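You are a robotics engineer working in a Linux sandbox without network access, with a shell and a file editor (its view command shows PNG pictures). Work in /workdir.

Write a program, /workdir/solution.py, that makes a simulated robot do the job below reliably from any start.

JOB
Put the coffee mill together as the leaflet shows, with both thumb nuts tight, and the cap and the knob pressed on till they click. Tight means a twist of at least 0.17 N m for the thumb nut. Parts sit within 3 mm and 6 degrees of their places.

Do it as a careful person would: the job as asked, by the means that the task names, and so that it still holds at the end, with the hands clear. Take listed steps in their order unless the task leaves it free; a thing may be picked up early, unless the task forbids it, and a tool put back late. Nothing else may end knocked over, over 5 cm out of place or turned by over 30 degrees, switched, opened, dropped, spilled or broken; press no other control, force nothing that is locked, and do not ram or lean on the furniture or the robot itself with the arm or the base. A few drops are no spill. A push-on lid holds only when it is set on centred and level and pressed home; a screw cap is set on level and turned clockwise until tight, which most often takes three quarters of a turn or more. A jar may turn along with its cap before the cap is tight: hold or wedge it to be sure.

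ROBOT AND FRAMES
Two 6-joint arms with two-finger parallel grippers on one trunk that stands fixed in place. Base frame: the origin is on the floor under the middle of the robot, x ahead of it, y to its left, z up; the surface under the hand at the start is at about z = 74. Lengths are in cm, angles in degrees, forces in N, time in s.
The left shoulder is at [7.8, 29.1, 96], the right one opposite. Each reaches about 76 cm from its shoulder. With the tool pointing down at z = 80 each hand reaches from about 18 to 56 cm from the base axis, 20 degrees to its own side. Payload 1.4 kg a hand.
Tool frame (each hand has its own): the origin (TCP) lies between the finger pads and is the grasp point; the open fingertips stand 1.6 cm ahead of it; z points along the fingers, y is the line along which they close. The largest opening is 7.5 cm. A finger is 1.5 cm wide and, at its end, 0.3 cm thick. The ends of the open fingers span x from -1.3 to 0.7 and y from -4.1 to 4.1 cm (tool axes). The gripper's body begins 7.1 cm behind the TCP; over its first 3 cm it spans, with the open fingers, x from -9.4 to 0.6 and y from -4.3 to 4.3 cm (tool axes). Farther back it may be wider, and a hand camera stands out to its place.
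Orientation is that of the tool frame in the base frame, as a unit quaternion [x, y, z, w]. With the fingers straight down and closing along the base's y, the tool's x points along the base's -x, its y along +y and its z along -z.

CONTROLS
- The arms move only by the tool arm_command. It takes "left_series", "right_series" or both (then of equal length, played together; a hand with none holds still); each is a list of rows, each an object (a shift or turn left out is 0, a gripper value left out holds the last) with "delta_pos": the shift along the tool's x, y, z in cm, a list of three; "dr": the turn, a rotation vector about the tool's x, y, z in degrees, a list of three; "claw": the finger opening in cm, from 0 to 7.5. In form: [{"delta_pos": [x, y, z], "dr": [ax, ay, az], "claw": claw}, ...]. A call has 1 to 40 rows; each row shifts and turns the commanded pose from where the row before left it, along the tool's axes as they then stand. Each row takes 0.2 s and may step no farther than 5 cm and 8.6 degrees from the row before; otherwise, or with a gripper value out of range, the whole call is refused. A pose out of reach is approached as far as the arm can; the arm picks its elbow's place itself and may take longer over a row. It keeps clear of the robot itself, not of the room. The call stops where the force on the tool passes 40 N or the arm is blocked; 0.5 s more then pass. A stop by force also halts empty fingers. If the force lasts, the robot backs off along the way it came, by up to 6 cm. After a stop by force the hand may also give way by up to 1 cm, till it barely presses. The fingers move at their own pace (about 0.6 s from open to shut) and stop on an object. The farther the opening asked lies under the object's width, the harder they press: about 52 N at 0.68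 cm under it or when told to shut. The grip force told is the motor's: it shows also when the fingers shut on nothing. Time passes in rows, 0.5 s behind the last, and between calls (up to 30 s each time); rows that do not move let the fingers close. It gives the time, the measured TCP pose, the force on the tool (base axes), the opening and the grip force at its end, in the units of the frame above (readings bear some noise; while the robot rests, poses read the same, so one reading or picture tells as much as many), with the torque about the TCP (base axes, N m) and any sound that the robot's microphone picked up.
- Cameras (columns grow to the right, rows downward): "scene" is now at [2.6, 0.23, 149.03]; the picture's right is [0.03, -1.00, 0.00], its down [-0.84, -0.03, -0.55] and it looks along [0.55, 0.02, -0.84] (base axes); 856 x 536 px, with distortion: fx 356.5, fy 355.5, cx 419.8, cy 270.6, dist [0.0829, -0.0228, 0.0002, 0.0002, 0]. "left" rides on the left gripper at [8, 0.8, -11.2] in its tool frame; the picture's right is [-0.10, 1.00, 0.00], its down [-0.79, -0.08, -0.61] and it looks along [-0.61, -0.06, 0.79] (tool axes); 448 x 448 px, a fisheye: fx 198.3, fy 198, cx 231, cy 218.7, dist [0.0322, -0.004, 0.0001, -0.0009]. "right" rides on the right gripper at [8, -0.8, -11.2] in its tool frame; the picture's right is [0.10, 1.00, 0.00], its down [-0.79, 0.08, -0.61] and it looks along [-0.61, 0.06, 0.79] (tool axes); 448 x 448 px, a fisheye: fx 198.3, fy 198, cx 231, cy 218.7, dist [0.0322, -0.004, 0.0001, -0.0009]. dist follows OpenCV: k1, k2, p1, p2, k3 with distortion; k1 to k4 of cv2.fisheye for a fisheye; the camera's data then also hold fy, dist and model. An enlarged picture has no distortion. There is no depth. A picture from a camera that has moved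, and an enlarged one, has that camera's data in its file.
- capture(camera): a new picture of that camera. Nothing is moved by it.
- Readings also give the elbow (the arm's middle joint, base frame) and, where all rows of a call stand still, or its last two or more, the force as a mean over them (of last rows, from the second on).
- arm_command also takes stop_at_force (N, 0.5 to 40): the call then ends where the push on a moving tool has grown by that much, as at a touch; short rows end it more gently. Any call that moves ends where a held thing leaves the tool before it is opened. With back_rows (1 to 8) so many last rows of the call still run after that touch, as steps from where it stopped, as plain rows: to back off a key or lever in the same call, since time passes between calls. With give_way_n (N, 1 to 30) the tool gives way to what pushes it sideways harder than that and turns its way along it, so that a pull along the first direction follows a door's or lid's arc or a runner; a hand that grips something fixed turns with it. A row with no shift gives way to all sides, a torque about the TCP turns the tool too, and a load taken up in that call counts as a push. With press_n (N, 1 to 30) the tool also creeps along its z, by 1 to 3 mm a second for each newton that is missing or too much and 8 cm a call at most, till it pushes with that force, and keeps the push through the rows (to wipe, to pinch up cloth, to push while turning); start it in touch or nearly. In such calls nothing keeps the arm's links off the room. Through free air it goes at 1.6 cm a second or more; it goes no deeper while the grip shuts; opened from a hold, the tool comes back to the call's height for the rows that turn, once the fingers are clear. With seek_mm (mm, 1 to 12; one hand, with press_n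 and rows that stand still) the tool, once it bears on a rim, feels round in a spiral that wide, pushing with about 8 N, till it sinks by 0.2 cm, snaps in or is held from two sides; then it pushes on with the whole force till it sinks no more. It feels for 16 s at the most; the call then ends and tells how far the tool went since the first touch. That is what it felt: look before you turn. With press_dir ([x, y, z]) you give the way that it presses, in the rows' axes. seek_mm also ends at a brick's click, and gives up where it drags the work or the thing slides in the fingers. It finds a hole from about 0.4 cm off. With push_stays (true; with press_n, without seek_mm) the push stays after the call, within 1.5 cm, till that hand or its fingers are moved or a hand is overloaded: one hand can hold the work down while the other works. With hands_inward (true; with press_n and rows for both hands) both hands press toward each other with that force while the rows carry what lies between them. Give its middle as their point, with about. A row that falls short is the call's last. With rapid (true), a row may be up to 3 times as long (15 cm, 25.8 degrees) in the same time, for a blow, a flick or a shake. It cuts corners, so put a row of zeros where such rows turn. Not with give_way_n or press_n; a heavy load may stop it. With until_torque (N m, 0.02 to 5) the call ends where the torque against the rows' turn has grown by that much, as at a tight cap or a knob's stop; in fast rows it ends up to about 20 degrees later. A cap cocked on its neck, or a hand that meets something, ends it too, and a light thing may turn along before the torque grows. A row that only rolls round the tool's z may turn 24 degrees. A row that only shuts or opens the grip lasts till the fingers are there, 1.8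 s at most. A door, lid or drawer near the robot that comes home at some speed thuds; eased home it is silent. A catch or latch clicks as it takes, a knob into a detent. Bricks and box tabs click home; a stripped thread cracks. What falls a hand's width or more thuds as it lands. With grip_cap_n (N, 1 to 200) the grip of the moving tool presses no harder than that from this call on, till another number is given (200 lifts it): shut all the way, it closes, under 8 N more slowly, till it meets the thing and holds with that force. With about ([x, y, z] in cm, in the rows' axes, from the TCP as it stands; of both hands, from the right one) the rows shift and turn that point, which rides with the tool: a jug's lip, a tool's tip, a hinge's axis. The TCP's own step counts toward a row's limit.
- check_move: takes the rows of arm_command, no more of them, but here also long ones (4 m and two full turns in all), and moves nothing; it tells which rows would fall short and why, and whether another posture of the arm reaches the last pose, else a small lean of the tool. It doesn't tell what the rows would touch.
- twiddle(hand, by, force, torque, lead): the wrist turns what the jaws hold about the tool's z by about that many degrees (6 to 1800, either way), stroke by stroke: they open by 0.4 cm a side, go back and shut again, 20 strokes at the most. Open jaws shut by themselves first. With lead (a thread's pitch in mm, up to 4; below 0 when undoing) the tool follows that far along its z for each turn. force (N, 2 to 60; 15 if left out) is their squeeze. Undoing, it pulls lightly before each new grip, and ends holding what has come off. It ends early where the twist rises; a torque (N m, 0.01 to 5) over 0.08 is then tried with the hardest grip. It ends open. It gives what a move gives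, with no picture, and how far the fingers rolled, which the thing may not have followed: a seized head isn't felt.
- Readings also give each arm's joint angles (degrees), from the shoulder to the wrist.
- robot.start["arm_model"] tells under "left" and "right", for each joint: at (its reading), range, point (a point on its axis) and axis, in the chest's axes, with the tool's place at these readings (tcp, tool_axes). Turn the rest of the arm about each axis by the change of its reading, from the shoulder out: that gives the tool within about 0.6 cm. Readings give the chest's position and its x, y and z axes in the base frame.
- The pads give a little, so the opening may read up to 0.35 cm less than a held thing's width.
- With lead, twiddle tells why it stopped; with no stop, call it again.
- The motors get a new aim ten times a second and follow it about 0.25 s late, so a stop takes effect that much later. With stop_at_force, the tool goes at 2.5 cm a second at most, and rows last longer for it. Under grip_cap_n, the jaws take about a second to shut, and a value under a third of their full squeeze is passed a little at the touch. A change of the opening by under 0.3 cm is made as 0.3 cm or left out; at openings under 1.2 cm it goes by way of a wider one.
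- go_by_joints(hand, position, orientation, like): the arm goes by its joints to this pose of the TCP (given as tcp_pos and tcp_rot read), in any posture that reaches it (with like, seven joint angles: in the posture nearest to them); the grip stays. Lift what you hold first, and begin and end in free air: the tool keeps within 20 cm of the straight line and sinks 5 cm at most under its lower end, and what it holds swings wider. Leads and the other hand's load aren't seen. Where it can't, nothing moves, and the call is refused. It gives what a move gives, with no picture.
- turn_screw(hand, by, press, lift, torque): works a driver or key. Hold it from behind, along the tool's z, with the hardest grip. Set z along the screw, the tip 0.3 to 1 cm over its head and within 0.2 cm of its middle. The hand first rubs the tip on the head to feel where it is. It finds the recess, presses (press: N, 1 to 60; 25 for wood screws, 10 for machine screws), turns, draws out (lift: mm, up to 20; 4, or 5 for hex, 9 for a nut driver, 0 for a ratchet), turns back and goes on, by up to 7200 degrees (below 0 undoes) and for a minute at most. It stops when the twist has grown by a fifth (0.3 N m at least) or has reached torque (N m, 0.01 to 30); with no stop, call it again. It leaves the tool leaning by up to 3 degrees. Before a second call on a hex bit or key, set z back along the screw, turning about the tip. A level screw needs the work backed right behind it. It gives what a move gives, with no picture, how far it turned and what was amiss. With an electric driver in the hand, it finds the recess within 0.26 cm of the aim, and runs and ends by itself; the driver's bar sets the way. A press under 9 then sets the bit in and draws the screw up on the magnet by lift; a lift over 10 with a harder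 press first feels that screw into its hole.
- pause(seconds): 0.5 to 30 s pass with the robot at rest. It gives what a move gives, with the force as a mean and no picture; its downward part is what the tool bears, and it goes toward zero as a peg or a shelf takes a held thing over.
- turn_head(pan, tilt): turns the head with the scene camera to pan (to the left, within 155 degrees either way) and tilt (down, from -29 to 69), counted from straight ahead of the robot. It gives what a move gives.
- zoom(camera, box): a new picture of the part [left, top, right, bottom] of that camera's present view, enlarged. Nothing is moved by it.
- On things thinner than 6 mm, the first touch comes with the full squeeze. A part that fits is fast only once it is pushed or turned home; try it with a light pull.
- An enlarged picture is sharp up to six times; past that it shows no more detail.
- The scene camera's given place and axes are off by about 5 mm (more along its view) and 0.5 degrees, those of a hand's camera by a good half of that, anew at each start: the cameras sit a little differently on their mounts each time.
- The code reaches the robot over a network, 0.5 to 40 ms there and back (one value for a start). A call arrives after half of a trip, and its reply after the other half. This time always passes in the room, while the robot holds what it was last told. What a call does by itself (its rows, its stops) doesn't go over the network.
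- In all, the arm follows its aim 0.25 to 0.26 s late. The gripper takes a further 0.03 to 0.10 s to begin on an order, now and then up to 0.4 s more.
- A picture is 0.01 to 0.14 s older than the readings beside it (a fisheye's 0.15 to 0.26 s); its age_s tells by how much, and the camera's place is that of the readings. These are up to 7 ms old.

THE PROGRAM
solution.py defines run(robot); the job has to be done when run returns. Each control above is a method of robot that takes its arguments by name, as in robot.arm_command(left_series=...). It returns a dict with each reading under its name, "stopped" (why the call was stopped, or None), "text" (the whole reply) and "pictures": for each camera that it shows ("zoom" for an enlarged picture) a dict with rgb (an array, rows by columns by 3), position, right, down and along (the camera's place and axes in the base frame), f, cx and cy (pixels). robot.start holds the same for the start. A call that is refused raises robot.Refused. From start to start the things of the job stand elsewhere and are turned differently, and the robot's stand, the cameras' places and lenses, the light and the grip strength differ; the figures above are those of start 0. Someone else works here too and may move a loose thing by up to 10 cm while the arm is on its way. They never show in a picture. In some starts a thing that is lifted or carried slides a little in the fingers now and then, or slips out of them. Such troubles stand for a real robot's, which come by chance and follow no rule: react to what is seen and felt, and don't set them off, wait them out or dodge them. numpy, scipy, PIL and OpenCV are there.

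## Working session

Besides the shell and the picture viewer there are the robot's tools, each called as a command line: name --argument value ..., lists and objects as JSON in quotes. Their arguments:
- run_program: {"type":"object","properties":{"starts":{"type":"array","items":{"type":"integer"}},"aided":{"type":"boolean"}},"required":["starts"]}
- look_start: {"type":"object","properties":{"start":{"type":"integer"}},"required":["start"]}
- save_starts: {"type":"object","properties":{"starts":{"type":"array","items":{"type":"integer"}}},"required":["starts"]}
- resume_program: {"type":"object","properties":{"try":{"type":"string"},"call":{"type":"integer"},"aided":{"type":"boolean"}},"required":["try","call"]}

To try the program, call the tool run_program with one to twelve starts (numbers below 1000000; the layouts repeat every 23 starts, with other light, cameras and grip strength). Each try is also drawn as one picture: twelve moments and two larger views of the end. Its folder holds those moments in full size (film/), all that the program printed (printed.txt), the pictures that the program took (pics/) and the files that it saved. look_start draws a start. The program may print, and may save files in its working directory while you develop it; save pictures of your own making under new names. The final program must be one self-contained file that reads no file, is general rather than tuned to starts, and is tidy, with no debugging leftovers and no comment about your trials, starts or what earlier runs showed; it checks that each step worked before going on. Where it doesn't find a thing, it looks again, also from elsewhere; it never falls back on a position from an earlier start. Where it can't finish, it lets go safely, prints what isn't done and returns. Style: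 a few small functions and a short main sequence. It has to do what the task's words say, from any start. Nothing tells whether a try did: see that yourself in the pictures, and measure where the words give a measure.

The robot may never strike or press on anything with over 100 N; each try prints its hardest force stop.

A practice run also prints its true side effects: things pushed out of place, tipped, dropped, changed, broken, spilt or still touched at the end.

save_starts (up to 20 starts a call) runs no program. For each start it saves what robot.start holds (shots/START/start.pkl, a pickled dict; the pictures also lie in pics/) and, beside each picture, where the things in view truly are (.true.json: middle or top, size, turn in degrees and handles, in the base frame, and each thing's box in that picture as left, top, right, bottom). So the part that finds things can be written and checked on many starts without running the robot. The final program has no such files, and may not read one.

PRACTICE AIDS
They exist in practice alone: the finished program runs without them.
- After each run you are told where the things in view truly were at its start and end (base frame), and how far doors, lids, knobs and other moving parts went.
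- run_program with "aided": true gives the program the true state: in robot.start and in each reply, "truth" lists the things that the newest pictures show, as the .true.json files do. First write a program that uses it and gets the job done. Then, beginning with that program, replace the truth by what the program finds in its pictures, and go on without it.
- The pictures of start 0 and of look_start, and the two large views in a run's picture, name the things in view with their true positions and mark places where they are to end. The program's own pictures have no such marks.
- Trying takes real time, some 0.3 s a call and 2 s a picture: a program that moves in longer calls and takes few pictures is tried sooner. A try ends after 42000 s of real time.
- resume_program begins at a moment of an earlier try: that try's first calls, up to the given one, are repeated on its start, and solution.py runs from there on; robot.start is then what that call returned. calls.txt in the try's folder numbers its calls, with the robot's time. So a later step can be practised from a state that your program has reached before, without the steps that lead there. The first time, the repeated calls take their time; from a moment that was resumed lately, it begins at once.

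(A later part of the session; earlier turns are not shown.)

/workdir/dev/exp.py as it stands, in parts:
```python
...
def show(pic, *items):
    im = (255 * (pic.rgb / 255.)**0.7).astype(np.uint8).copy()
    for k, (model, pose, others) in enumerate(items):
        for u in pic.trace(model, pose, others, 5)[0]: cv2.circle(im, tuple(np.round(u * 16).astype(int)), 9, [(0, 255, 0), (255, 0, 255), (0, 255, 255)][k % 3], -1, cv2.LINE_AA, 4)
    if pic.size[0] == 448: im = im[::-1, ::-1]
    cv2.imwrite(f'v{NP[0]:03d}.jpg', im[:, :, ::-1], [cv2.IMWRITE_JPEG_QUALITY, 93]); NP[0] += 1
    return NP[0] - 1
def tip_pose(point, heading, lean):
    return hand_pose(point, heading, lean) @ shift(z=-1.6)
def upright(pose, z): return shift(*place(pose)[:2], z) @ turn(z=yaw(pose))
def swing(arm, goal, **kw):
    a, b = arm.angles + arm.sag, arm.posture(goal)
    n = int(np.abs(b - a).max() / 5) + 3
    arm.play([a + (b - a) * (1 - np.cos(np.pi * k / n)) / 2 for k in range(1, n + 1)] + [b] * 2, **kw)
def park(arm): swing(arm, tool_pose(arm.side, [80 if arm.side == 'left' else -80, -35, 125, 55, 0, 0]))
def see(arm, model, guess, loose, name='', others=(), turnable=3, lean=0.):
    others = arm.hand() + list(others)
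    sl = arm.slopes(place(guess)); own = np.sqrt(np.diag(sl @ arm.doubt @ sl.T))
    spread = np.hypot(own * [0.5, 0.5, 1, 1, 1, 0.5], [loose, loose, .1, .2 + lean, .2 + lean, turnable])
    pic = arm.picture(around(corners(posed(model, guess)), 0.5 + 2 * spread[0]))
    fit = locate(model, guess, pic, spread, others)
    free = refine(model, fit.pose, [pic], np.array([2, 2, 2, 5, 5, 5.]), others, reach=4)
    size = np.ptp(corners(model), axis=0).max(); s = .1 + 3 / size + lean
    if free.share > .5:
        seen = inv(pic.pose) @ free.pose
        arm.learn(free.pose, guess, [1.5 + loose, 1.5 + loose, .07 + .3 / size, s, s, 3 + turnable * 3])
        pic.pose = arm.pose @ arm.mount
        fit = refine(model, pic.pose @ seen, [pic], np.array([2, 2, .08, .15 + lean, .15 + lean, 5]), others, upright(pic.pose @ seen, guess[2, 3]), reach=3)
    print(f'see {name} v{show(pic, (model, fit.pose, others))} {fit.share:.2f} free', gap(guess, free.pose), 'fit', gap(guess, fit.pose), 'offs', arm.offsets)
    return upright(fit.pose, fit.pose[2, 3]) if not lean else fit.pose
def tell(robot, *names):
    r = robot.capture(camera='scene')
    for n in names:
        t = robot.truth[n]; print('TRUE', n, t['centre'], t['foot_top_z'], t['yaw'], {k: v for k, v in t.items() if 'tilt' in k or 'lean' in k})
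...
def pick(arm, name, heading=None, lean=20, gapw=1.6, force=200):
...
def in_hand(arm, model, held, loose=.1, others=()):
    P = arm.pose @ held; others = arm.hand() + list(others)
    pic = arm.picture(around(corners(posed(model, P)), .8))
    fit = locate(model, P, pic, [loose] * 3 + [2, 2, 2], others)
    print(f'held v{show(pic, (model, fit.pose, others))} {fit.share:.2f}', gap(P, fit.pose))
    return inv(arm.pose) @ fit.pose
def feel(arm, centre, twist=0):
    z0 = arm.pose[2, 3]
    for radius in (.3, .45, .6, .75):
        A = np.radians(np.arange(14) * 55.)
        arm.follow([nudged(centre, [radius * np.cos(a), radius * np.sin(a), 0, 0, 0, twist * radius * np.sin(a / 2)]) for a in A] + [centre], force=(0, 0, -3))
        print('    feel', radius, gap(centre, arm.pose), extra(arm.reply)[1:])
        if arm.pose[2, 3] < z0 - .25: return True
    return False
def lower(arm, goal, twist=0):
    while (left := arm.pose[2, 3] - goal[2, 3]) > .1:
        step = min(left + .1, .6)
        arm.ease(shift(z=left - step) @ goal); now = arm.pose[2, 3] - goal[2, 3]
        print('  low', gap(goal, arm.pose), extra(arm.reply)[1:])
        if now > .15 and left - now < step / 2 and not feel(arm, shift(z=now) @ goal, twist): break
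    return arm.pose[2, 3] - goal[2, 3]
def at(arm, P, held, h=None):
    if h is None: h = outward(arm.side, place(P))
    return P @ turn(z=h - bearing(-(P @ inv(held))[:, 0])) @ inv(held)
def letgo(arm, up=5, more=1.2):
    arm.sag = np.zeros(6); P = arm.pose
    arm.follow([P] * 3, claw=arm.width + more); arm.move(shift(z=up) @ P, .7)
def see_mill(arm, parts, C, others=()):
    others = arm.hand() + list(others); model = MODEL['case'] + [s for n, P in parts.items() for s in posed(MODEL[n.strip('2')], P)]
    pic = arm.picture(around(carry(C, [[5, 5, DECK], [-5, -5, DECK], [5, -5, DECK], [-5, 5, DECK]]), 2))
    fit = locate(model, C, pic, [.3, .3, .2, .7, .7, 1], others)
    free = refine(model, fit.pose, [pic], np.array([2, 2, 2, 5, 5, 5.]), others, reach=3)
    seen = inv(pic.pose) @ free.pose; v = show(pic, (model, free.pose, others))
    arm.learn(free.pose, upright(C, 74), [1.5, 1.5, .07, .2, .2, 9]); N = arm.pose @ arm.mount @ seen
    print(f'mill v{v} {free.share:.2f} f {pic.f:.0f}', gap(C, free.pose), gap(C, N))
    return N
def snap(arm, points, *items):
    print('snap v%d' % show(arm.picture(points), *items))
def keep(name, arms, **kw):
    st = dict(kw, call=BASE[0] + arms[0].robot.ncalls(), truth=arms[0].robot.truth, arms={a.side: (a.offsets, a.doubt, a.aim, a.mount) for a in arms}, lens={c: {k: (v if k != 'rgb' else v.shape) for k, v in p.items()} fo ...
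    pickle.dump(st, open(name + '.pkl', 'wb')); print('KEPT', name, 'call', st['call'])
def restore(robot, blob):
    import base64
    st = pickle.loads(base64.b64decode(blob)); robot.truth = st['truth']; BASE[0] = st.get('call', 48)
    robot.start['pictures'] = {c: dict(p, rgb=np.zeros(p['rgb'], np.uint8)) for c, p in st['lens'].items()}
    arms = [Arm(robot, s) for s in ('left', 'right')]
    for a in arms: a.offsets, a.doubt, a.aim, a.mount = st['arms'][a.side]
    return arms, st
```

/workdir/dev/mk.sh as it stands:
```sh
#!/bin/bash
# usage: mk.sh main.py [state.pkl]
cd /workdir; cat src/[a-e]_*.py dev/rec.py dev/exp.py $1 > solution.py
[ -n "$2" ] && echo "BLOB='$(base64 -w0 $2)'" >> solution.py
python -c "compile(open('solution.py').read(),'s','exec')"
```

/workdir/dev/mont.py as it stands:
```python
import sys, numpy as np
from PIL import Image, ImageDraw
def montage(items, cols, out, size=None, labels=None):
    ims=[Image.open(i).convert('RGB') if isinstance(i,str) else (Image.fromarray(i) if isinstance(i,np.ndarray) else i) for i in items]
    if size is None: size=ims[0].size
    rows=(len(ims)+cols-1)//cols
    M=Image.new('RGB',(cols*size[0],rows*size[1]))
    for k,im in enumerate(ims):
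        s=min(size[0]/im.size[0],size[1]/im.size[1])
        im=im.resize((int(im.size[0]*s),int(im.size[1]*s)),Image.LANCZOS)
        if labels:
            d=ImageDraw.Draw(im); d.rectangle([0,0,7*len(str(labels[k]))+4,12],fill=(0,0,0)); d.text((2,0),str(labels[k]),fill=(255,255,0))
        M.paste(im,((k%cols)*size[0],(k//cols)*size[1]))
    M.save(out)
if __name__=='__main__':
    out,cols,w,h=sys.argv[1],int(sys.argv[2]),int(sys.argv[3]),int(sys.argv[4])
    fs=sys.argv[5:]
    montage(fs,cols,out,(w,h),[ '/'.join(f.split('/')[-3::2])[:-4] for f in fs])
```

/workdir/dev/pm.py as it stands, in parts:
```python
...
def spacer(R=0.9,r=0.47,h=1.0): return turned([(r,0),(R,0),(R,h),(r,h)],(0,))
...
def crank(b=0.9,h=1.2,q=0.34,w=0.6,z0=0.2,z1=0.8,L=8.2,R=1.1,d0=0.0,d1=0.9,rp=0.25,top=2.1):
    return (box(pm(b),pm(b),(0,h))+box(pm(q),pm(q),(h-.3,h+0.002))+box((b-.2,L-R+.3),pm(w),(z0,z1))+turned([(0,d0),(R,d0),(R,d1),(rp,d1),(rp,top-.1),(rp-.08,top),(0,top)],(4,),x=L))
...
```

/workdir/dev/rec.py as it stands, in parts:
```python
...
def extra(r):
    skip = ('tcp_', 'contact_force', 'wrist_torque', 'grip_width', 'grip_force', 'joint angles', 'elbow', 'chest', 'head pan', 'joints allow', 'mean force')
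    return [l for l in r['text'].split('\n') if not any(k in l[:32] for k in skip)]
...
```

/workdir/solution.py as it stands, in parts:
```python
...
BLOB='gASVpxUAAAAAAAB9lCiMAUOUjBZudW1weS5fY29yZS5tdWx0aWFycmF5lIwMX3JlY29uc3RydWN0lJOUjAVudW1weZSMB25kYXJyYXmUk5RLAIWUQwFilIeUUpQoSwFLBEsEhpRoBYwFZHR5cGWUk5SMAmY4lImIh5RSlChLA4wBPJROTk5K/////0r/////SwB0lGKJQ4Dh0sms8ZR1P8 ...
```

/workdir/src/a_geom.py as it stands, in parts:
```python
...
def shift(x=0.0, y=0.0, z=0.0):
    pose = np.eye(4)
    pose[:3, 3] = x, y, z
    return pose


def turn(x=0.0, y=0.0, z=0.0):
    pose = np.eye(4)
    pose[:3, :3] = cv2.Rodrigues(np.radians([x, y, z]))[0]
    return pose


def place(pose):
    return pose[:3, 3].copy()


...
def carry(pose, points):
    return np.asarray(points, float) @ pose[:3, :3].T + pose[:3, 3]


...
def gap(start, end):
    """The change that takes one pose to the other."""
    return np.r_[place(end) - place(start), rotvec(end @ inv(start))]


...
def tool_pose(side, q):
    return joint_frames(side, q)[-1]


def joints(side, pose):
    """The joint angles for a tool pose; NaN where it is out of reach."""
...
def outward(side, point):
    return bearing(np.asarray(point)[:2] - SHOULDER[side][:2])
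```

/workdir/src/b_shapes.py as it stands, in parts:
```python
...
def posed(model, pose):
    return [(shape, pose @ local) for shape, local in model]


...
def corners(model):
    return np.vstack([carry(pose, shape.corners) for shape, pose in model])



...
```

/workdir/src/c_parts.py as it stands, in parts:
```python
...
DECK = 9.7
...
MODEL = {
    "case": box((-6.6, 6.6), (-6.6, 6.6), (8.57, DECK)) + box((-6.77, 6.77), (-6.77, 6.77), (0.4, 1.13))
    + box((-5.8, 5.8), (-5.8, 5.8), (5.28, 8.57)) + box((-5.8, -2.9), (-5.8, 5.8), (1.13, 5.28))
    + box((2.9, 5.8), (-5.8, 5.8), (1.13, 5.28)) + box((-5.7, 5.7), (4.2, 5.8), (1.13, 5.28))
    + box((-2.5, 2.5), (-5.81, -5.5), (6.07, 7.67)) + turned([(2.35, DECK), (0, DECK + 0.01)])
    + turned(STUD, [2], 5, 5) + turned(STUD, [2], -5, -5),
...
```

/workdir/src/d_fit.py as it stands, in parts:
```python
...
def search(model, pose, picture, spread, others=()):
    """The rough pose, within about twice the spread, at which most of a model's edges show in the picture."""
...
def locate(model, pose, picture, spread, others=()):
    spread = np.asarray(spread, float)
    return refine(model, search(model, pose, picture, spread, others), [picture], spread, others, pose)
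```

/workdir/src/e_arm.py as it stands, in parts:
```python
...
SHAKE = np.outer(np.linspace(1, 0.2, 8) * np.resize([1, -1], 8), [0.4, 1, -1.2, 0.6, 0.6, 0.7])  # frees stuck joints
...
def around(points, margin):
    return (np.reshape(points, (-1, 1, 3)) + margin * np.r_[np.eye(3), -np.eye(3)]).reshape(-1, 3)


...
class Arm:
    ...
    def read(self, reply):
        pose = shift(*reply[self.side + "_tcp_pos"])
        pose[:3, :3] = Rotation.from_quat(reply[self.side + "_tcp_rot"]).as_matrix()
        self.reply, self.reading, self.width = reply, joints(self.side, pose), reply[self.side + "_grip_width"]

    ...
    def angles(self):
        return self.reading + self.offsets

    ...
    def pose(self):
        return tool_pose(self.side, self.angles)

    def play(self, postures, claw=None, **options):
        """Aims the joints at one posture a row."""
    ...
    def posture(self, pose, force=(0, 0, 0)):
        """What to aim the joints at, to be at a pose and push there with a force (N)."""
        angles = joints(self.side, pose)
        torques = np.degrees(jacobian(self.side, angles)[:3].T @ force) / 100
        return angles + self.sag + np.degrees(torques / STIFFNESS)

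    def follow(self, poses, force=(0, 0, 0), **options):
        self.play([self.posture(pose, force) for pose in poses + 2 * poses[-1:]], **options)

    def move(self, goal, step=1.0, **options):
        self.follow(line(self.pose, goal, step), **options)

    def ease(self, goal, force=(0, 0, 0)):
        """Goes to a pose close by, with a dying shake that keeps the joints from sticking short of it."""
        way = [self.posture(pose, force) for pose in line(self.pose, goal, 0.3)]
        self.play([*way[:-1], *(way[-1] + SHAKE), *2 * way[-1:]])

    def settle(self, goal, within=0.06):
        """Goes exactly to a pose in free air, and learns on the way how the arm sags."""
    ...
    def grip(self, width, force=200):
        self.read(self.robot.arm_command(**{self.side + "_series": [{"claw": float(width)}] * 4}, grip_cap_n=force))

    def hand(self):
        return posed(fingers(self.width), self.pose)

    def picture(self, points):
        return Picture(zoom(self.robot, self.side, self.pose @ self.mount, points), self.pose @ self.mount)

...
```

resume_program --try "015_start0" --call 247 --aided true

```text
start 0: the program ran to its end; ended at 684 s after 56 calls; force stops 0; side effects: none; picture: runs/017_start0/film.png
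truly, at the start (base frame, cm): coffee mill case middle [55.6, 2.8, 79.7], turned -83.0 degrees; burr shaft middle [58.6, -10.3, 81.7], turned -109.0 degrees; ring burr middle [43.5, -20.0, 75.4], turned -13.0 degrees; bean hopper middle [51.5, 20.0, 76.3], turned 2.0 degrees; hopper lid middle [42.6, 33.9, 74.8], turned -73.0 degrees; steel spacer middle [38.2, -31.6, 74.5], turned -56.0 degrees; mill crank middle [47.5, -32.6, 75.0], turned -61.0 degrees; grounds drawer middle [37.8, 13.1, 76.2], turned 178.0 degrees; thumb nut middle [62.9, 32.6, 74.7], turned 46.0 degrees; thumb nut middle [38.9, 24.4, 74.7], turned -173.0 degrees; shaft cap middle [51.3, -23.8, 74.9], turned -151.0 degrees; crank knob middle [50.6, -17.6, 75.7], turned -29.0 degrees; shaft holder middle [58.6, -10.3, 75.0], turned -109.0 degrees
truly, at the end (base frame, cm): coffee mill case middle [43.2, -1.8, 79.7], turned -95.0 degrees; burr shaft middle [43.2, -1.8, 86.1], turned -99.0 degrees; ring burr middle [43.3, -1.8, 83.3], turned 3.0 degrees; bean hopper middle [43.3, -1.9, 86.0], turned -95.0 degrees; hopper lid middle [42.6, 33.9, 74.8], turned -73.0 degrees; steel spacer middle [38.2, -31.6, 74.5], turned -56.0 degrees; mill crank middle [47.5, -32.6, 75.0], turned -61.0 degrees; grounds drawer middle [37.8, 13.1, 76.2], turned 178.0 degrees; thumb nut middle [38.7, 3.6, 84.8], turned -112.0 degrees; shaft cap middle [51.3, -23.8, 74.9], turned -151.0 degrees; crank knob middle [50.6, -17.6, 75.7], turned -29.0 degrees; shaft holder middle [58.2, -10.5, 75.0], turned -109.0 degrees; leaflet middle [83.6, 1.1, 87.3], turned -71.0 degrees
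7 0.2  0.04 0.29 0.05 2.82] [0.15, 0.1, 0.33] K [-0.06 -0.09 -0.16] [([43.1, -1.8, 79.7], -90.0, 0), ([38.1, 3.1, 84.8], -94.0, 0)] []
-81 2.13 [0.16 0.28 0.05 0.56 0.08 2.96] [0.08, 0.11, 0.36] K [ 0.01 -0.11 -0.17] [([43.2, -1.8, 79.7], -90.0, 0), ([38.2, 3.2, 84.8], -97.0, 0)] []
-84 2.13 [ 0.16  0.28  0.04  0.34 -0.1   3.15] [0.12, 0.14, 0.4] K [-0.12 -0.1  -0.18] [([43.2, -1.8, 79.7], -90.0, 0), ([38.2, 3.2, 84.8], -99.0, 0)] []
-87 2.13 [ 0.25  0.31  0.04  0.5  -0.17  3.33] [0.12, 0.1, 0.4] K [-0.11 -0.12 -0.19] [([43.2, -1.8, 79.7], -92.0, 0), ([38.3, 3.3, 84.8], -102.0, 0)] []
-90 2.16 [ 0.43  0.45  0.01  0.63 -0.3   3.2 ] [0.11, 0.15, 0.41] K [-0.09 -0.12 -0.16] [([43.2, -1.8, 79.7], -94.0, 0), ([38.5, 3.5, 84.8], -104.0, 0)] []
-93 2.16 [ 0.54  0.54  0.04  0.67 -0.44  3.49] [0.11, 0.16, 0.4] K [-0.13 -0.13 -0.17] [([43.2, -1.8, 79.7], -95.0, 0), ([38.7, 3.6, 84.8], -106.0, 0)] []
-96 2.16 [ 0.62  0.57  0.05  0.62 -0.65  3.87] [0.1, 0.13, 0.48] K [-0.22 -0.14 -0.19] [([43.2, -1.8, 79.7], -95.0, 0), ([38.7, 3.6, 84.8], -108.0, 0)] []
-99 2.16 [ 0.63  0.61  0.05  0.83 -0.86  4.34] [0.1, 0.12, 0.47] K [-0.29 -0.17 -0.22] [([43.2, -1.8, 79.7], -95.0, 0), ([38.7, 3.6, 84.8], -109.0, 0)] []
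-102 2.21 [ 0.66  0.63  0.05  0.84 -0.63  3.89] [0.07, 0.13, 0.41] K [-0.18 -0.15 -0.19] [([43.2, -1.8, 79.7], -95.0, 0), ([38.7, 3.6, 84.8], -110.0, 0)] []
-105 2.21 [ 0.64  0.69  0.03  0.71 -0.88  3.95] [0.07, 0.22, 0.42] K [-0.32 -0.15 -0.2 ] [([43.2, -1.8, 79.7], -95.0, 0), ([38.7, 3.6, 84.8], -111.0, 0)] []
-108 2.24 [ 0.71  0.72  0.05  1.08 -0.87  3.93] [0.06, 0.06, 0.5] K [-0.22 -0.17 -0.2 ] [([43.2, -1.8, 79.7], -95.0, 0), ([38.7, 3.6, 84.8], -111.0, 0)] []
-111 2.24 [ 0.75  0.78  0.08  0.95 -0.85  3.6 ] [0.0, 0.05, 0.42] K [-0.19 -0.15 -0.17] [([43.2, -1.8, 79.7], -95.0, 0), ([38.7, 3.6, 84.8], -112.0, 0)] []
-114 2.24 [ 0.78  0.87  0.03  1.13 -1.18  2.96] [-0.04, -0.15, 0.38] K [-0.22 -0.17 -0.13] [([43.2, -1.8, 79.7], -95.0, 0), ([38.7, 3.6, 84.8], -112.0, 0)] []
-117 0.0 [ 1.57  2.22  0.44  3.54 -2.8   2.42] [0.03, 0.02, 0.0] K [ 0.15 -0.41 -0.02] [([43.2, -1.8, 79.7], -95.0, 0), ([38.7, 3.6, 84.8], -112.0, 0)] []
-120 0.0 [ 1.21  1.73  0.41  2.71 -2.38  1.82] [-0.07, -0.05, -0.01] K [ 0.09 -0.33 -0.02] [([43.2, -1.8, 79.7], -95.0, 0), ([38.7, 3.6, 84.8], -112.0, 0)] []
-123 0.0 [ 1.25  1.71  0.43  2.57 -2.53  1.59] [0.01, -0.06, 0.02] K [ 0.05 -0.32 -0.01] [([43.2, -1.8, 79.7], -95.0, 0), ([38.7, 3.6, 84.8], -112.0, 0)] []
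snap v2
real 108 cpu 2 pics 25
```

```bash
cd /workdir && head -10 runs/017_start0/printed.txt | cut -c1-200; python dev/mont.py tmp/m.png 3 448 448 runs/016_start0/v00[012].jpg
```

```text
held v0 0.65 [-0.11  0.12  0.14 -0.14 -0.05  0.  ]
held v1 0.63 [ 0.07  0.05 -0.01  0.04  0.01  0.  ]
2.3 [-0.   -0.01  0.05 -0.23  0.02  0.13] [0.04, -0.03, -0.02] [([43.1, -1.9, 79.7], -89.0, 0), ([38.0, 3.0, 84.8], -72.0, 0)]
-63 2.13 [-0.02  0.18  0.04  0.16 -0.31  1.68] [-0.12, 0.13, 0.15] K [-0.1  -0.08 -0.1 ] [([43.1, -1.9, 79.7], -89.0, 0), ([38.0, 3.0, 84.8], -83.0, 0)] []
-66 2.13 [ 0.    0.16  0.05  0.17 -0.44  2.03] [0.02, -0.08, 0.23] K [-0.15 -0.1  -0.12] [([43.1, -1.9, 79.7], -89.0, 0), ([38.0, 3.0, 84.8], -85.0, 0)] []
-69 2.13 [ 0.03  0.17  0.05  0.15 -0.47  1.99] [0.05, -0.16, 0.23] K [-0.17 -0.1  -0.12] [([43.1, -1.9, 79.7], -89.0, 0), ([38.0, 3.0, 84.8], -88.0, 0)] []
-72 2.13 [0.04 0.17 0.03 0.26 0.   2.28] [0.08, -0.03, 0.32] K [-0.03 -0.08 -0.13] [([43.1, -1.9, 79.7], -89.0, 0), ([38.0, 3.0, 84.8], -90.0, 0)] []
-75 2.13 [0.06 0.19 0.04 0.36 0.05 2.58] [0.07, -0.05, 0.32] K [-0.02 -0.09 -0.15] [([43.1, -1.9, 79.7], -89.0, 0), ([38.1, 3.1, 84.8], -92.0, 0)] []
-78 2.13 [0.07 0.2  0.04 0.29 0.05 2.82] [0.15, 0.1, 0.33] K [-0.06 -0.09 -0.16] [([43.1, -1.8, 79.7], -90.0, 0), ([38.1, 3.1, 84.8], -94.0, 0)] []
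-81 2.13 [0.16 0.28 0.05 0.56 0.08 2.96] [0.08, 0.11, 0.36] K [ 0.01 -0.11 -0.17] [([43.2, -1.8, 79.7], -90.0, 0), ([38.2, 3.2, 84.8], -97.0, 0)] []
```

View /workdir/tmp/m.png

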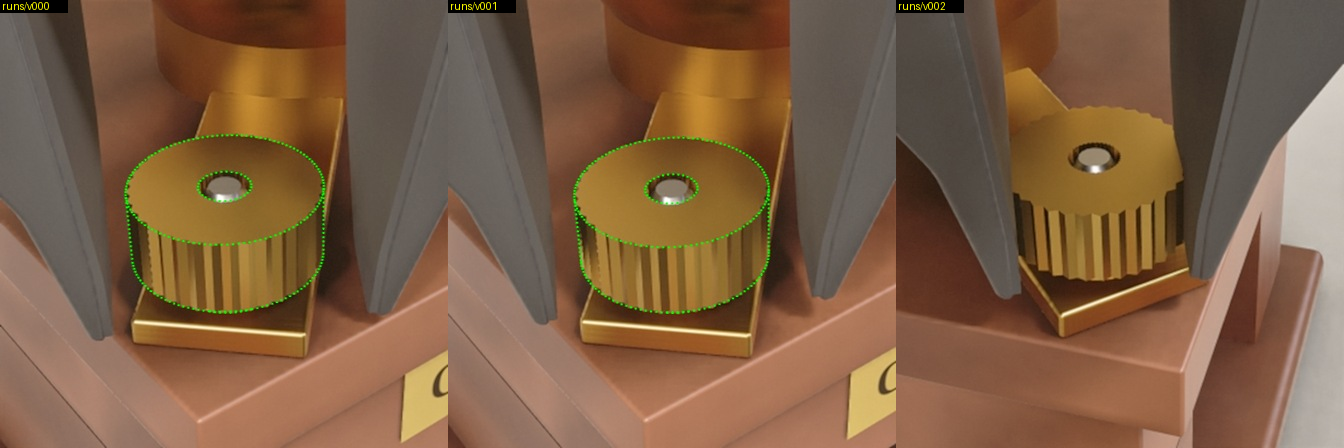

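```bash
cd /workdir && python - <<'E'
s=open('dev/exp.py').read()
a=s.index('def feel('); b=s.index('def at(')
s=s[:a]+'''def feel(arm, centre, twist=0):
    z0 = arm.pose[2, 3]; spots = np.mgrid[-.45:.46:.03, -.45:.46:.03].reshape(2, -1).T; odds = np.exp(-(spots**2).sum(1) / 2 / .15**2)
    for k in range(16):
        odds *= 1 - .9 * np.exp(-((spots - gap(centre, arm.pose)[:2])**2).sum(1) / 2 / .07**2)
        aim = spots[odds.argmax()]; P = lambda z: arm.posture(shift(*aim, z) @ centre)
        arm.play([arm.posture(shift(z=.5) @ arm.pose)] * 2 + [P(z) + s for z, s in zip(np.linspace(.3, .05, 8), SHAKE)] + [P(-.2), P(-.5)] + list(P(-.55) + SHAKE[3:]) + [P(-.55)] * 2)
        print('    peck', aim, gap(centre, arm.pose)[:3], extra(arm.reply)[1:])
        if arm.pose[2, 3] < z0 - .25: return True
    return False
def lower(arm, goal, twist=0, slack=.15):
    while (left := arm.pose[2, 3] - goal[2, 3]) > .1:
        step = min(left + .1, .6); P = lambda z: arm.posture(shift(z=left - z) @ goal)
        arm.play([P(z) + .6 * s for z, s in zip(np.linspace(0, step, 6), np.resize([SHAKE[0], -SHAKE[0]], (6, 6)))] + list(P(step) + SHAKE[4:]) + [P(step)] * 2); now = arm.pose[2, 3] - goal[2, 3]
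        print('  low', gap(goal, arm.pose)[:3], extra(arm.reply)[1:])
        if left - now < step / 2 and (now < slack or not feel(arm, shift(z=now) @ goal, twist)): break
    return arm.pose[2, 3] - goal[2, 3]
'''+s[b:]
s=s.replace("[-5, 5, DECK]]), 2))","[-5, 5, DECK], [0, 0, top]]), 2))").replace("def see_mill(arm, parts, C, others=()):","def see_mill(arm, parts, C, others=(), top=10):")
s=s.replace("s = .1 + 3 / size + lean","s = .1 + 6 / size + lean")
open('dev/exp.py','w').write(s)
E
cat > tmp/main.py <<'E'
def put(arm, name, C, parts, z, top, x=0, turned=None, slack=.15, release=True, **kw):
    held = pick(arm, name, **kw); model = MODEL[name]
    A = lambda z: at(arm, C @ shift(x, 0, z), held) if turned is None else C @ shift(z=z) @ turn(z=turned) @ inv(held)
    hi = joints(arm.side, A(top + 3)); hi[0] = arm.angles[0]; swing(arm, tool_pose(arm.side, hi))
    swing(arm, A(top + 3)); arm.settle(A(top + 2.5), .2)
    C = see_mill(arm, parts, C, posed(model, arm.pose @ held), 17); C = upright(C, C[2, 3])
    arm.settle(A(top + .8), .15)
    held = in_hand(arm, model, held); C = see_mill(arm, parts, C, posed(model, arm.pose @ held), 17); C = upright(C, C[2, 3])
    arm.settle(A(top + .25)); P = arm.pose @ held
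    snap(arm, around(carry(C, [x, 0, top]), 2.5), (model, P, arm.hand()), *[(MODEL[n], C @ p, posed(model, P)) for n, p in parts.items() if n in ('shaft', 'crank')])
    print(name, 'left', lower(arm, A(z), slack=slack))
    if release: letgo(arm, top + 1 - z, .8); tell(arm.robot, name)
    parts[name] = shift(x, 0, z) @ turn(z=turned or 0)
    return C, held
def main(robot):
    (L, R), st = restore(robot, BLOB); C = st['C']; parts = st['parts']; parts['shaft'] = parts['shaft'] @ turn(z=-3)
    L.move(shift(z=3) @ L.pose); L.move(shift(-4, 8, 3) @ L.pose)
    C, _ = put(L, 'lid', C, parts, 14.02, 18.8, lean=25); park(L); keep('lid', (L, R), C=C, parts=parts)
    C, _ = put(R, 'spacer', C, parts, 15.73, 18.8, lean=22); keep('spacer', (L, R), C=C, parts=parts)
    C, _ = put(R, 'crank', C, parts, 16.75, 18.8, turned=87, lean=22, heading=0); keep('crank', (L, R), C=C, parts=parts)
E
dev/mk.sh tmp/main.py runs/015_start0/nut2.pkl
```

```text
(no output)
```

resume_program --try "015_start0" --call 247 --aided true

```text
start 0: the program ran to its end; ended at 870 s after 99 calls; force stops 0; side effects: none; picture: runs/018_start0/film.png
truly, at the start (base frame, cm): coffee mill case middle [55.6, 2.8, 79.7], turned -83.0 degrees; burr shaft middle [58.6, -10.3, 81.7], turned -109.0 degrees; ring burr middle [43.5, -20.0, 75.4], turned -13.0 degrees; bean hopper middle [51.5, 20.0, 76.3], turned 2.0 degrees; hopper lid middle [42.6, 33.9, 74.8], turned -73.0 degrees; steel spacer middle [38.2, -31.6, 74.5], turned -56.0 degrees; mill crank middle [47.5, -32.6, 75.0], turned -61.0 degrees; grounds drawer middle [37.8, 13.1, 76.2], turned 178.0 degrees; thumb nut middle [62.9, 32.6, 74.7], turned 46.0 degrees; thumb nut middle [38.9, 24.4, 74.7],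 turned -173.0 degrees; shaft cap middle [51.3, -23.8, 74.9], turned -151.0 degrees; crank knob middle [50.6, -17.6, 75.7], turned -29.0 degrees; shaft holder middle [58.6, -10.3, 75.0], turned -109.0 degrees
truly, at the end (base frame, cm): coffee mill case middle [43.1, -1.9, 79.7], turned -89.0 degrees; burr shaft middle [43.2, -1.9, 86.1], turned -92.0 degrees; bean hopper middle [43.1, -1.9, 86.0], turned -89.0 degrees; hopper lid middle [43.2, -1.9, 88.7], turned -119.0 degrees; steel spacer middle [43.2, -1.9, 90.1], turned -15.0 degrees; mill crank middle [47.5, -2.1, 91.2], turned -2.0 degrees; grounds drawer middle [37.8, 13.1, 76.2], turned 178.0 degrees; thumb nut middle [62.9, 32.6, 74.7], turned 46.0 degrees; thumb nut middle [38.0, 3.0, 84.8], turned -72.0 degrees; shaft cap middle [51.3, -23.8, 74.9], turned -151.0 degrees; crank knob middle [50.6, -17.6, 75.7], turned -29.0 degrees; shaft holder middle [58.2, -10.5, 75.0], turned -109.0 degrees; leaflet middle [83.6, 1.1, 87.3], turned -71.0 degrees
  ]
mill v5 0.82 f 444 [-0.02  0.03 -0.01 -0.1  -0.1   0.06] [-0.06  0.06 -0.03 -0.05 -0.04  0.07]
snap v6
  low [-0.06  0.02  4.49] []
  low [-0.01  0.09  3.97] []
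  low [-0.    0.05  3.63] []
  low [-0.04  0.03  3.29] []
  low [0.01 0.06 2.99] []
    peck [-0.   -0.09] [-0.05 -0.06 -0.42] []
  low [-0.03  0.06  2.1 ] []
  low [-0.    0.02  1.77] []
  low [-0.05  0.09  1.44] []
  low [-0.02  0.01  1.  ] []
  low [-0.05  0.06  0.55] []
  low [-0.07 -0.01  0.17] []
  low [-0.02 -0.03  0.16] []
    peck [0.03 0.09] [ 0.09  0.07 -0.33] []
lid left -0.16708541316798176
TRUE lid [43.2, -1.9, 88.7] [87.9, 89.6] -119.0 {'tilt': 0}
KEPT lid call 287
see spacer v7 0.80 free [-1.63 -0.48 -0.17 -0.02  0.62  0.09] fit [-1.55 -0.47 -0.17 -0.02  0.06  0.13] offs [-0.02 -0.17  1.19  1.81  1.56 -0.35]
see spacer v8 0.87 free [ 0.01 -0.07 -0.17 -0.38  0.11  0.  ] fit [ 0.   -0.06 -0.13 -0.05  0.04 -0.01] offs [-0.02 -0.23  1.2   1.8   1.56 -0.35]
at [-0.05  0.09  0.02  0.16 -0.04  0.01]
width 1.65 51.8
held v9 0.93 [ 0.06  0.09 -0.06 -0.26 -0.13  0.  ]
mill v10 0.78 f 468 [-0.9  -0.61 -0.19  0.43  0.28  0.96] [-0.83 -0.76 -0.04  0.23  0.04  0.7 ]
held v11 0.95 [ 0.02  0.01 -0.02  0.03 -0.01  0.  ]
mill v12 0.76 f 454 [ 0.02 -0.04 -0.13  0.07  0.11 -0.08] [ 0.08 -0.03 -0.01  0.09 -0.01 -0.11]
snap v13
  low [-0.   -0.03  2.77] []
  low [-0.01 -0.05  2.1 ] []
  low [-0.07 -0.06  1.5 ] []
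  low [-0.05 -0.06  0.96] []
  low [-0.01 -0.02  0.5 ] []
  low [ 0.01 -0.01  0.07] []
spacer left 0.06981131950409747
TRUE spacer [43.1, -1.9, 90.1] [89.6, 90.6] -15.0 {'tilt': 0}
KEPT spacer call 317
see crank v14 0.87 free [-1.4  -0.75  0.01 -0.8   0.72  0.4 ] fit [-1.33 -0.68  0.05 -0.2   0.03  0.35] offs [ 0.11 -0.48  1.03  1.98  2.02 -0.05]
see crank v15 0.90 free [-0.04  0.13  0.08 -0.31 -0.13  0.1 ] fit [-0.07  0.15  0.06 -0.16 -0.07  0.15] offs [ 0.09 -0.39  0.98  2.    1.97 -0.12]
at [ 0.26  0.08  0.12  0.24 -0.28  0.21]
width 1.71 51.9
held v16 0.88 [ 0.26  0.07  0.04  0.16 -0.4   0.12]
mill v17 0.73 f 530 [-0.04  0.09  0.06  0.11 -0.14  0.02] [-0.1   0.03  0.05  0.04 -0.05  0.12]
held v18 0.86 [ 0.04  0.   -0.04 -0.47 -0.25  0.16]
mill v19 0.72 f 508 [-0.01  0.02 -0.04  0.12 -0.05 -0.  ] [-0.02 -0.01 -0.01  0.08 -0.04  0.06]
snap v20
  low [-0.07 -0.02  1.77] []
  low [-0.07 -0.01  1.22] []
  low [-0.05 -0.03  0.62] []
  low [-0.05 -0.03  0.02] []
crank left 0.01546146347835986
TRUE crank [47.5, -2.1, 91.2] [89.6, 92.9] -2.0 {'tilt': 7}
KEPT crank call 346
real 226 cpu 8 pics 24
```

```bash
cd /workdir && head -9 runs/018_start0/printed.txt | cut -c1-200; python dev/mont.py tmp/m.png 4 448 448 runs/018_start0/v0{04,05,06,08,13,18,19,20}.jpg; ls runs/018_start0/film
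```

```text
see lid v0 0.88 free [-0.14  0.51 -0.21  0.95 -0.33 -0.16] fit [ 0.01  0.49 -0.09  0.35 -0.15 -0.35] offs [-0.57 -0.83  1.25 -1.31 -1.63  2.95]
see lid v1 0.88 free [ 0.02 -0.1  -0.09  0.82 -0.46 -0.01] fit [ 0.01 -0.11 -0.04  0.46 -0.31 -0.06] offs [-0.56 -0.9   1.28 -1.31 -1.6   2.91]
at [ 0.1   0.05 -0.01 -0.19 -0.26 -0.22]
width 2.24 51.9
held v2 0.88 [ 0.03  0.05  0.03  0.69 -0.53 -0.01]
mill v3 0.82 f 473 [ 0.65 -0.2   0.28 -0.51 -0.88 -0.1 ] [ 0.29 -0.02  0.01 -0.2  -0.34  0.  ]
held v4 0.87 [ 0.   -0.01 -0.01 -0.09  0.14  0.  ]
mill v5 0.82 f 444 [-0.02  0.03 -0.01 -0.1  -0.1   0.06] [-0.06  0.06 -0.03 -0.05 -0.04  0.07]
snap v6
00_632s.png
01_632s.png
02_669s.png
03_669s.png
04_707s.png
05_727s.png
06_767s.png
07_806s.png
08_850s.png
09_850s.png
10_870s.png
11_870s.png
```

View /workdir/tmp/m.png

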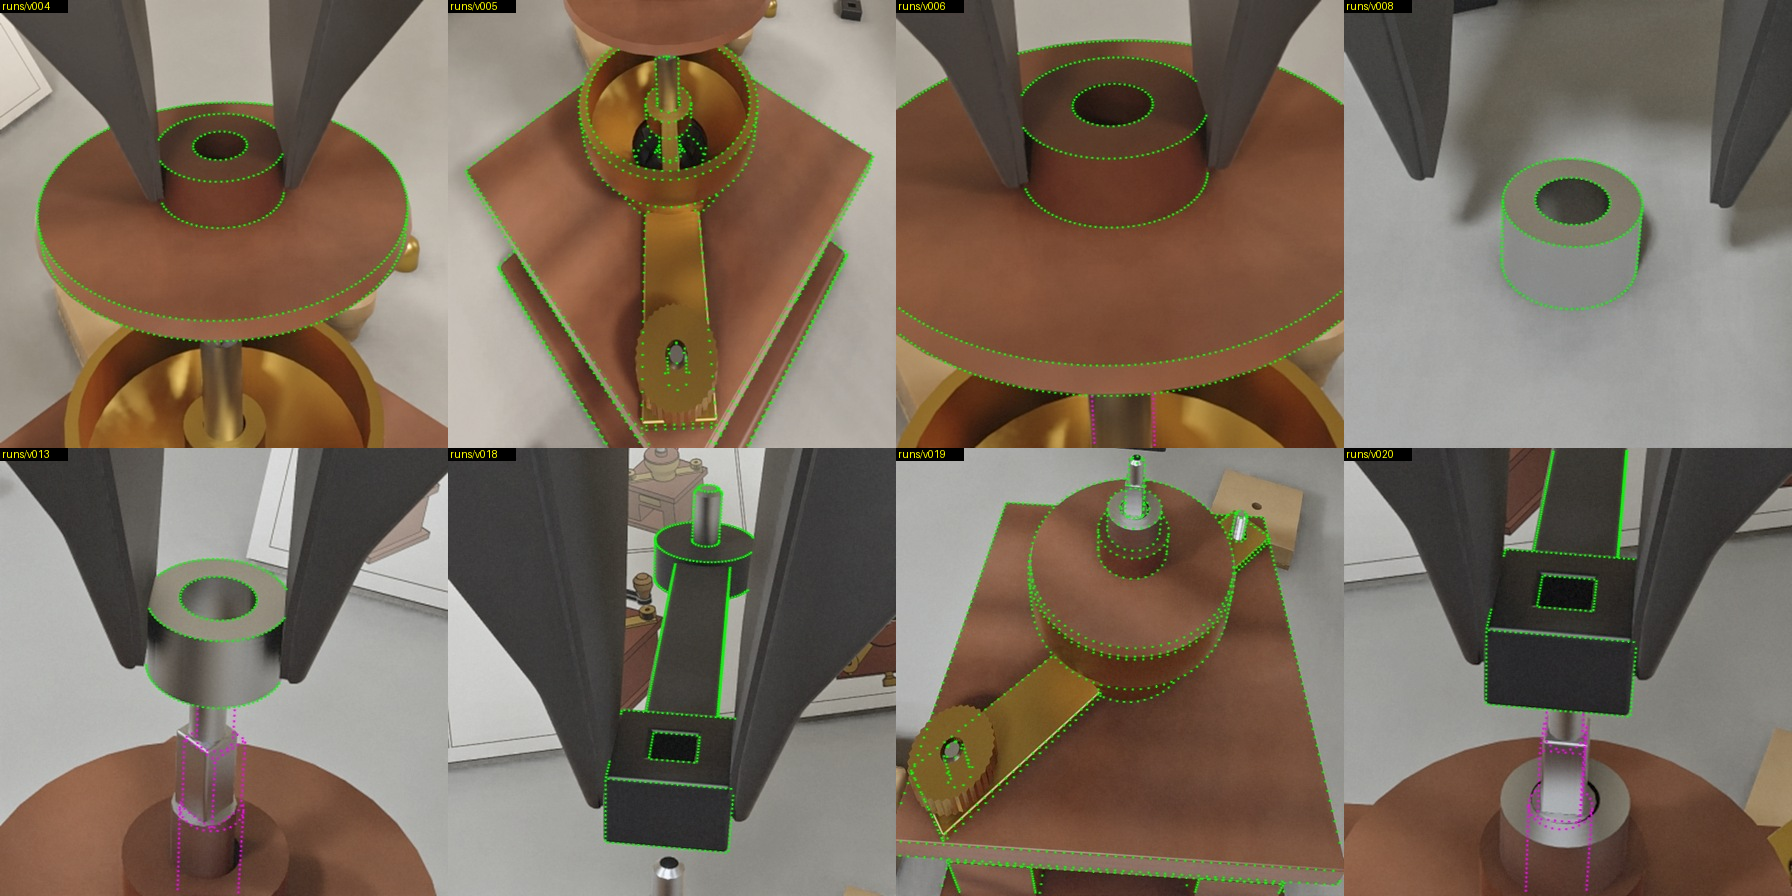

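```bash
cd /workdir
python - <<'E'
s=open('/workdir/tmp/main.py').read()
s=s[:s.index('def main(')]+'''def press(arm, inward=(0, 0, 0)):
    P = arm.pose
    for F in range(3, 34, 3):
        arm.follow([P] * 2, force=F * (np.array(inward) + [0, 0, -1.])); r = arm.reply
        print('  press', F, gap(P, arm.pose), r[arm.side + '_contact_force'], extra(r)[1:])
        if 'click' in r['text']: break
    arm.follow([arm.pose] * 2)
def main(robot):
    (L, R), st = restore(robot, BLOB); C = st['C']; parts = st['parts']
    for n in 'lid', 'spacer', 'crank': parts[n] = shift(z=-.1) @ parts[n]
    C, held = put(R, 'cap', C, parts, 17.8, 18.8, lean=22, slack=.75, release=False)
    tell(robot, 'cap', 'crank'); press(R); snap(R, around(carry(C, [0, 0, 17.5]), 2.5)); letgo(R, 3, .8); tell(robot, 'cap', 'crank', 'case')
    K = C @ parts['crank']; pic = R.picture(around(corners(posed(MODEL['crank'], K)), 1)); oth = R.hand() + posed(MODEL['cap'], C @ parts['cap'])
    fit = locate(MODEL['crank'], K, pic, [.1, .1, .1, 1, 3, 3], oth); print(show(pic, (MODEL['crank'], fit.pose, oth)), fit.share, gap(K, fit.pose))
    parts['crank'] = inv(C) @ fit.pose
    keep('cap', (L, R), C=C, parts=parts)
'''
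open('/workdir/tmp/main.py','w').write(s)
E
dev/mk.sh tmp/main.py runs/018_start0/crank.pkl
```

```text
(no output)
```

resume_program --try "018_start0" --call 346 --aided true

```text
start 0: the program ran to its end; ended at 937 s after 40 calls; force stops 0; side effects: none; picture: runs/019_start0/film.png
truly, at the start (base frame, cm): coffee mill case middle [55.6, 2.8, 79.7], turned -83.0 degrees; burr shaft middle [58.6, -10.3, 81.7], turned -109.0 degrees; ring burr middle [43.5, -20.0, 75.4], turned -13.0 degrees; bean hopper middle [51.5, 20.0, 76.3], turned 2.0 degrees; hopper lid middle [42.6, 33.9, 74.8], turned -73.0 degrees; steel spacer middle [38.2, -31.6, 74.5], turned -56.0 degrees; mill crank middle [47.5, -32.6, 75.0], turned -61.0 degrees; grounds drawer middle [37.8, 13.1, 76.2], turned 178.0 degrees; thumb nut middle [62.9, 32.6, 74.7], turned 46.0 degrees; thumb nut middle [38.9, 24.4, 74.7], turned -173.0 degrees; shaft cap middle [51.3, -23.8, 74.9], turned -151.0 degrees; crank knob middle [50.6, -17.6, 75.7], turned -29.0 degrees; shaft holder middle [58.6, -10.3, 75.0], turned -109.0 degrees
truly, at the end (base frame, cm): coffee mill case middle [43.1, -1.9, 79.7], turned -89.0 degrees; burr shaft middle [43.2, -1.9, 86.1], turned -92.0 degrees; bean hopper middle [43.1, -1.9, 86.0], turned -89.0 degrees; hopper lid middle [43.2, -1.9, 88.7], turned -119.0 degrees; steel spacer middle [43.2, -1.9, 90.1], turned -16.0 degrees; mill crank middle [47.5, -2.1, 91.3], turned -2.0 degrees; grounds drawer middle [37.8, 13.1, 76.2], turned 178.0 degrees; thumb nut middle [62.9, 32.6, 74.7], turned 46.0 degrees; thumb nut middle [38.0, 3.0, 84.8], turned -72.0 degrees; shaft cap middle [43.3, -1.9, 92.8], turned -122.0 degrees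; crank knob middle [50.6, -17.6, 75.7], turned -29.0 degrees; shaft holder middle [58.2, -10.5, 75.0], turned -109.0 degrees; leaflet middle [83.6, 1.1, 87.3], turned -71.0 degrees
see cap v0 0.89 free [-1.33 -0.81  0.21 -0.54 -0.87 -0.03] fit [-1.3  -0.78  0.13 -0.07 -0.01 -0.03] offs [ 0.09 -0.32  0.88  2.17  1.94 -0.31]
see cap v1 0.90 free [-0.07  0.11  0.13 -0.88  0.15 -0.  ] fit [-0.07  0.12  0.09 -0.06 -0.01 -0.02] offs [ 0.08 -0.26  0.84  2.19  1.94 -0.3 ]
at [-0.04  0.01 -0.02 -0.18  0.21  0.02]
width 1.43 52.2
held v2 0.76 [ 0.07  0.01 -0.09 -0.78  0.5   0.01]
mill v3 0.75 f 468 [ 0.02  0.02 -0.08  0.08  0.29  0.1 ] [0.16 0.03 0.01 0.07 0.08 0.21]
held v4 0.80 [-0.05 -0.03  0.06  0.43 -0.65  0.  ]
mill v5 0.74 f 444 [ 0.01  0.03  0.02  0.09  0.04 -0.01] [0.02 0.   0.01 0.05 0.03 0.01]
snap v6
  low [-0.07 -0.03  0.39] []
  low [-0.05 -0.03  0.35] []
cap left 0.34967885724462633
TRUE cap [43.3, -1.9, 92.9] [92.0, 93.8] -121.0 {'tilt': 0}
TRUE crank [47.5, -2.0, 91.3] [89.6, 92.9] -2.0 {'tilt': 7}
  press 3 [-0.03 -0.01 -0.04  0.03 -0.11 -0.01] [-2.2, -0.5, 3.0] []
  press 6 [-0.09  0.03 -0.13  0.12  0.06 -0.13] [0.4, 0.5, 6.2] []
  press 9 [-0.05 -0.01 -0.21  0.05  0.27 -0.11] [-1.5, -0.6, 10.1] []
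  press 12 [-0.09  0.01 -0.27 -0.06  0.23 -0.13] [-2.4, -0.4, 12.0] []
  press 15 [-0.12 -0.03 -0.4  -0.17  0.2  -0.14] [-1.9, -1.5, 16.3] []
  press 18 [-0.14 -0.05 -0.55 -0.31  0.53 -0.05] [-2.0, -0.5, 18.9] ['heard: snap']
  press 21 [-0.19 -0.18 -0.78 -0.51  0.85 -0.18] [-1.4, -1.8, 22.9] []
  press 24 [-0.37 -0.19 -1.11 -0.92  1.3  -0.07] [-3.9, -1.7, 23.7] []
  press 27 [-0.4  -0.22 -1.38 -1.04  1.64 -0.08] [-1.8, -1.0, 26.1] []
  press 30 [-0.4  -0.24 -1.46 -1.04  1.64 -0.08] [-1.3, -0.9, 30.6] []
  press 33 [-0.5  -0.16 -1.53 -1.13  1.84  0.05] [-1.3, -0.1, 33.1] []
snap v7
TRUE cap [43.3, -1.9, 92.8] [91.9, 93.7] -122.0 {'tilt': 1}
TRUE crank [47.5, -2.1, 91.3] [89.8, 92.8] -2.0 {'tilt': 5}
TRUE case [43.1, -1.9, 79.7] [74.0, 85.5] -89.0 {'tilt': 0}
8 0.7245534538215364 [ 0.06  0.12 -0.02  0.64  4.57 -0.31]
KEPT cap call 386
real 117 cpu 3 pics 11
```

```bash
cd /workdir && python dev/mont.py tmp/m.png 4 448 448 runs/019_start0/v0{04,06,07,08}.jpg
```

```text
(no output)
```

View /workdir/tmp/m.png

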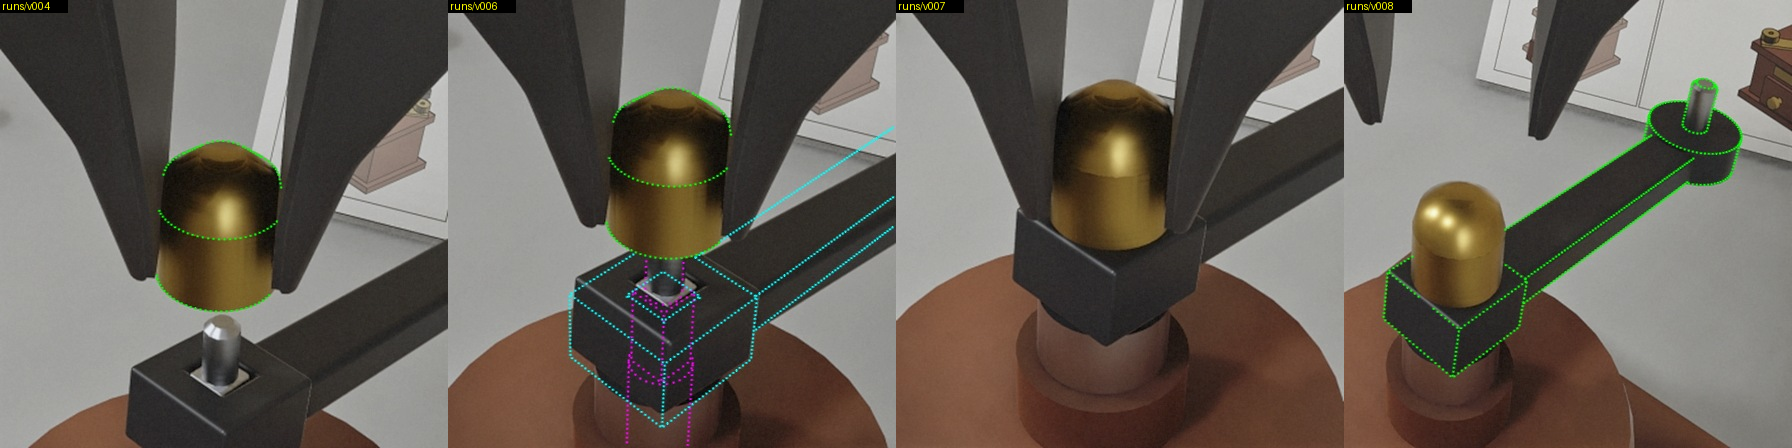

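```bash
cd /workdir && python - <<'E'
s=open('/workdir/tmp/main.py').read()
s=s.replace("if 'click' in r['text']","if 'heard' in r['text']")
s=s.replace("release=True, **kw):","release=True, axis=np.eye(4), **kw):").replace("at(arm, C @ shift(x, 0, z), held)","at(arm, C @ axis @ shift(x, 0, z), held)").replace("carry(C, [x, 0, top])","carry(C @ axis, [x, 0, top])")
s=s[:s.index('def main(')]+'''def top_press(arm, name, P, lean, inward=(0, 0, 0)):
    top = corners(MODEL[name])[:, 2].max()
    P = arm.pose @ in_hand(arm, MODEL[name], inv(arm.pose) @ P, .15)
    G = lambda z: tip_pose(carry(P, [0, 0, top + z]), outward(arm.side, place(P)), lean) @ shift(-.626)
    arm.grip(.25); arm.settle(G(.4)); print('width', arm.width); arm.ease(G(-.1))
    snap(arm, around(carry(P, [0, 0, top]), 2.5)); press(arm, inward); snap(arm, around(carry(P, [0, 0, top]), 2.5)); arm.move(G(3))
    tell(arm.robot, name, 'crank', 'case')
def main(robot):
    (L, R), st = restore(robot, BLOB); C = st['C']; parts = st['parts']
    for n in 'lid', 'spacer', 'crank': parts[n] = shift(z=-.1) @ parts[n]
    C, held = put(R, 'cap', C, parts, 17.9, 18.8, lean=22, slack=.5)
    top_press(R, 'cap', C @ shift(z=18), 22)
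    K = C @ parts['crank']; pic = R.picture(around(corners(posed(MODEL['crank'], K)), 1)); oth = R.hand() + posed(MODEL['cap'], C @ parts['cap'])
    fit = locate(MODEL['crank'], K, pic, [.1, .1, .1, 1, 3, 3], oth); print(show(pic, (MODEL['crank'], fit.pose, oth)), fit.share, gap(K, fit.pose))
    parts['crank'] = inv(C) @ fit.pose
    keep('cap', (L, R), C=C, parts=parts)
    C, held = put(R, 'knob', C, parts, .9, 2.08, x=8.21, axis=parts['crank'], lean=32, slack=.6)
    keep('knob0', (L, R), C=C, parts=parts); K = C @ parts['crank']
    top_press(R, 'knob', K @ shift(8.21, 0, 1.1), 32, -.15 * K[:3, 0])
    keep('knob', (L, R), C=C, parts=parts)
'''
open('/workdir/tmp/main.py','w').write(s)
E
dev/mk.sh tmp/main.py runs/018_start0/crank.pkl
```

```text
(no output)
```

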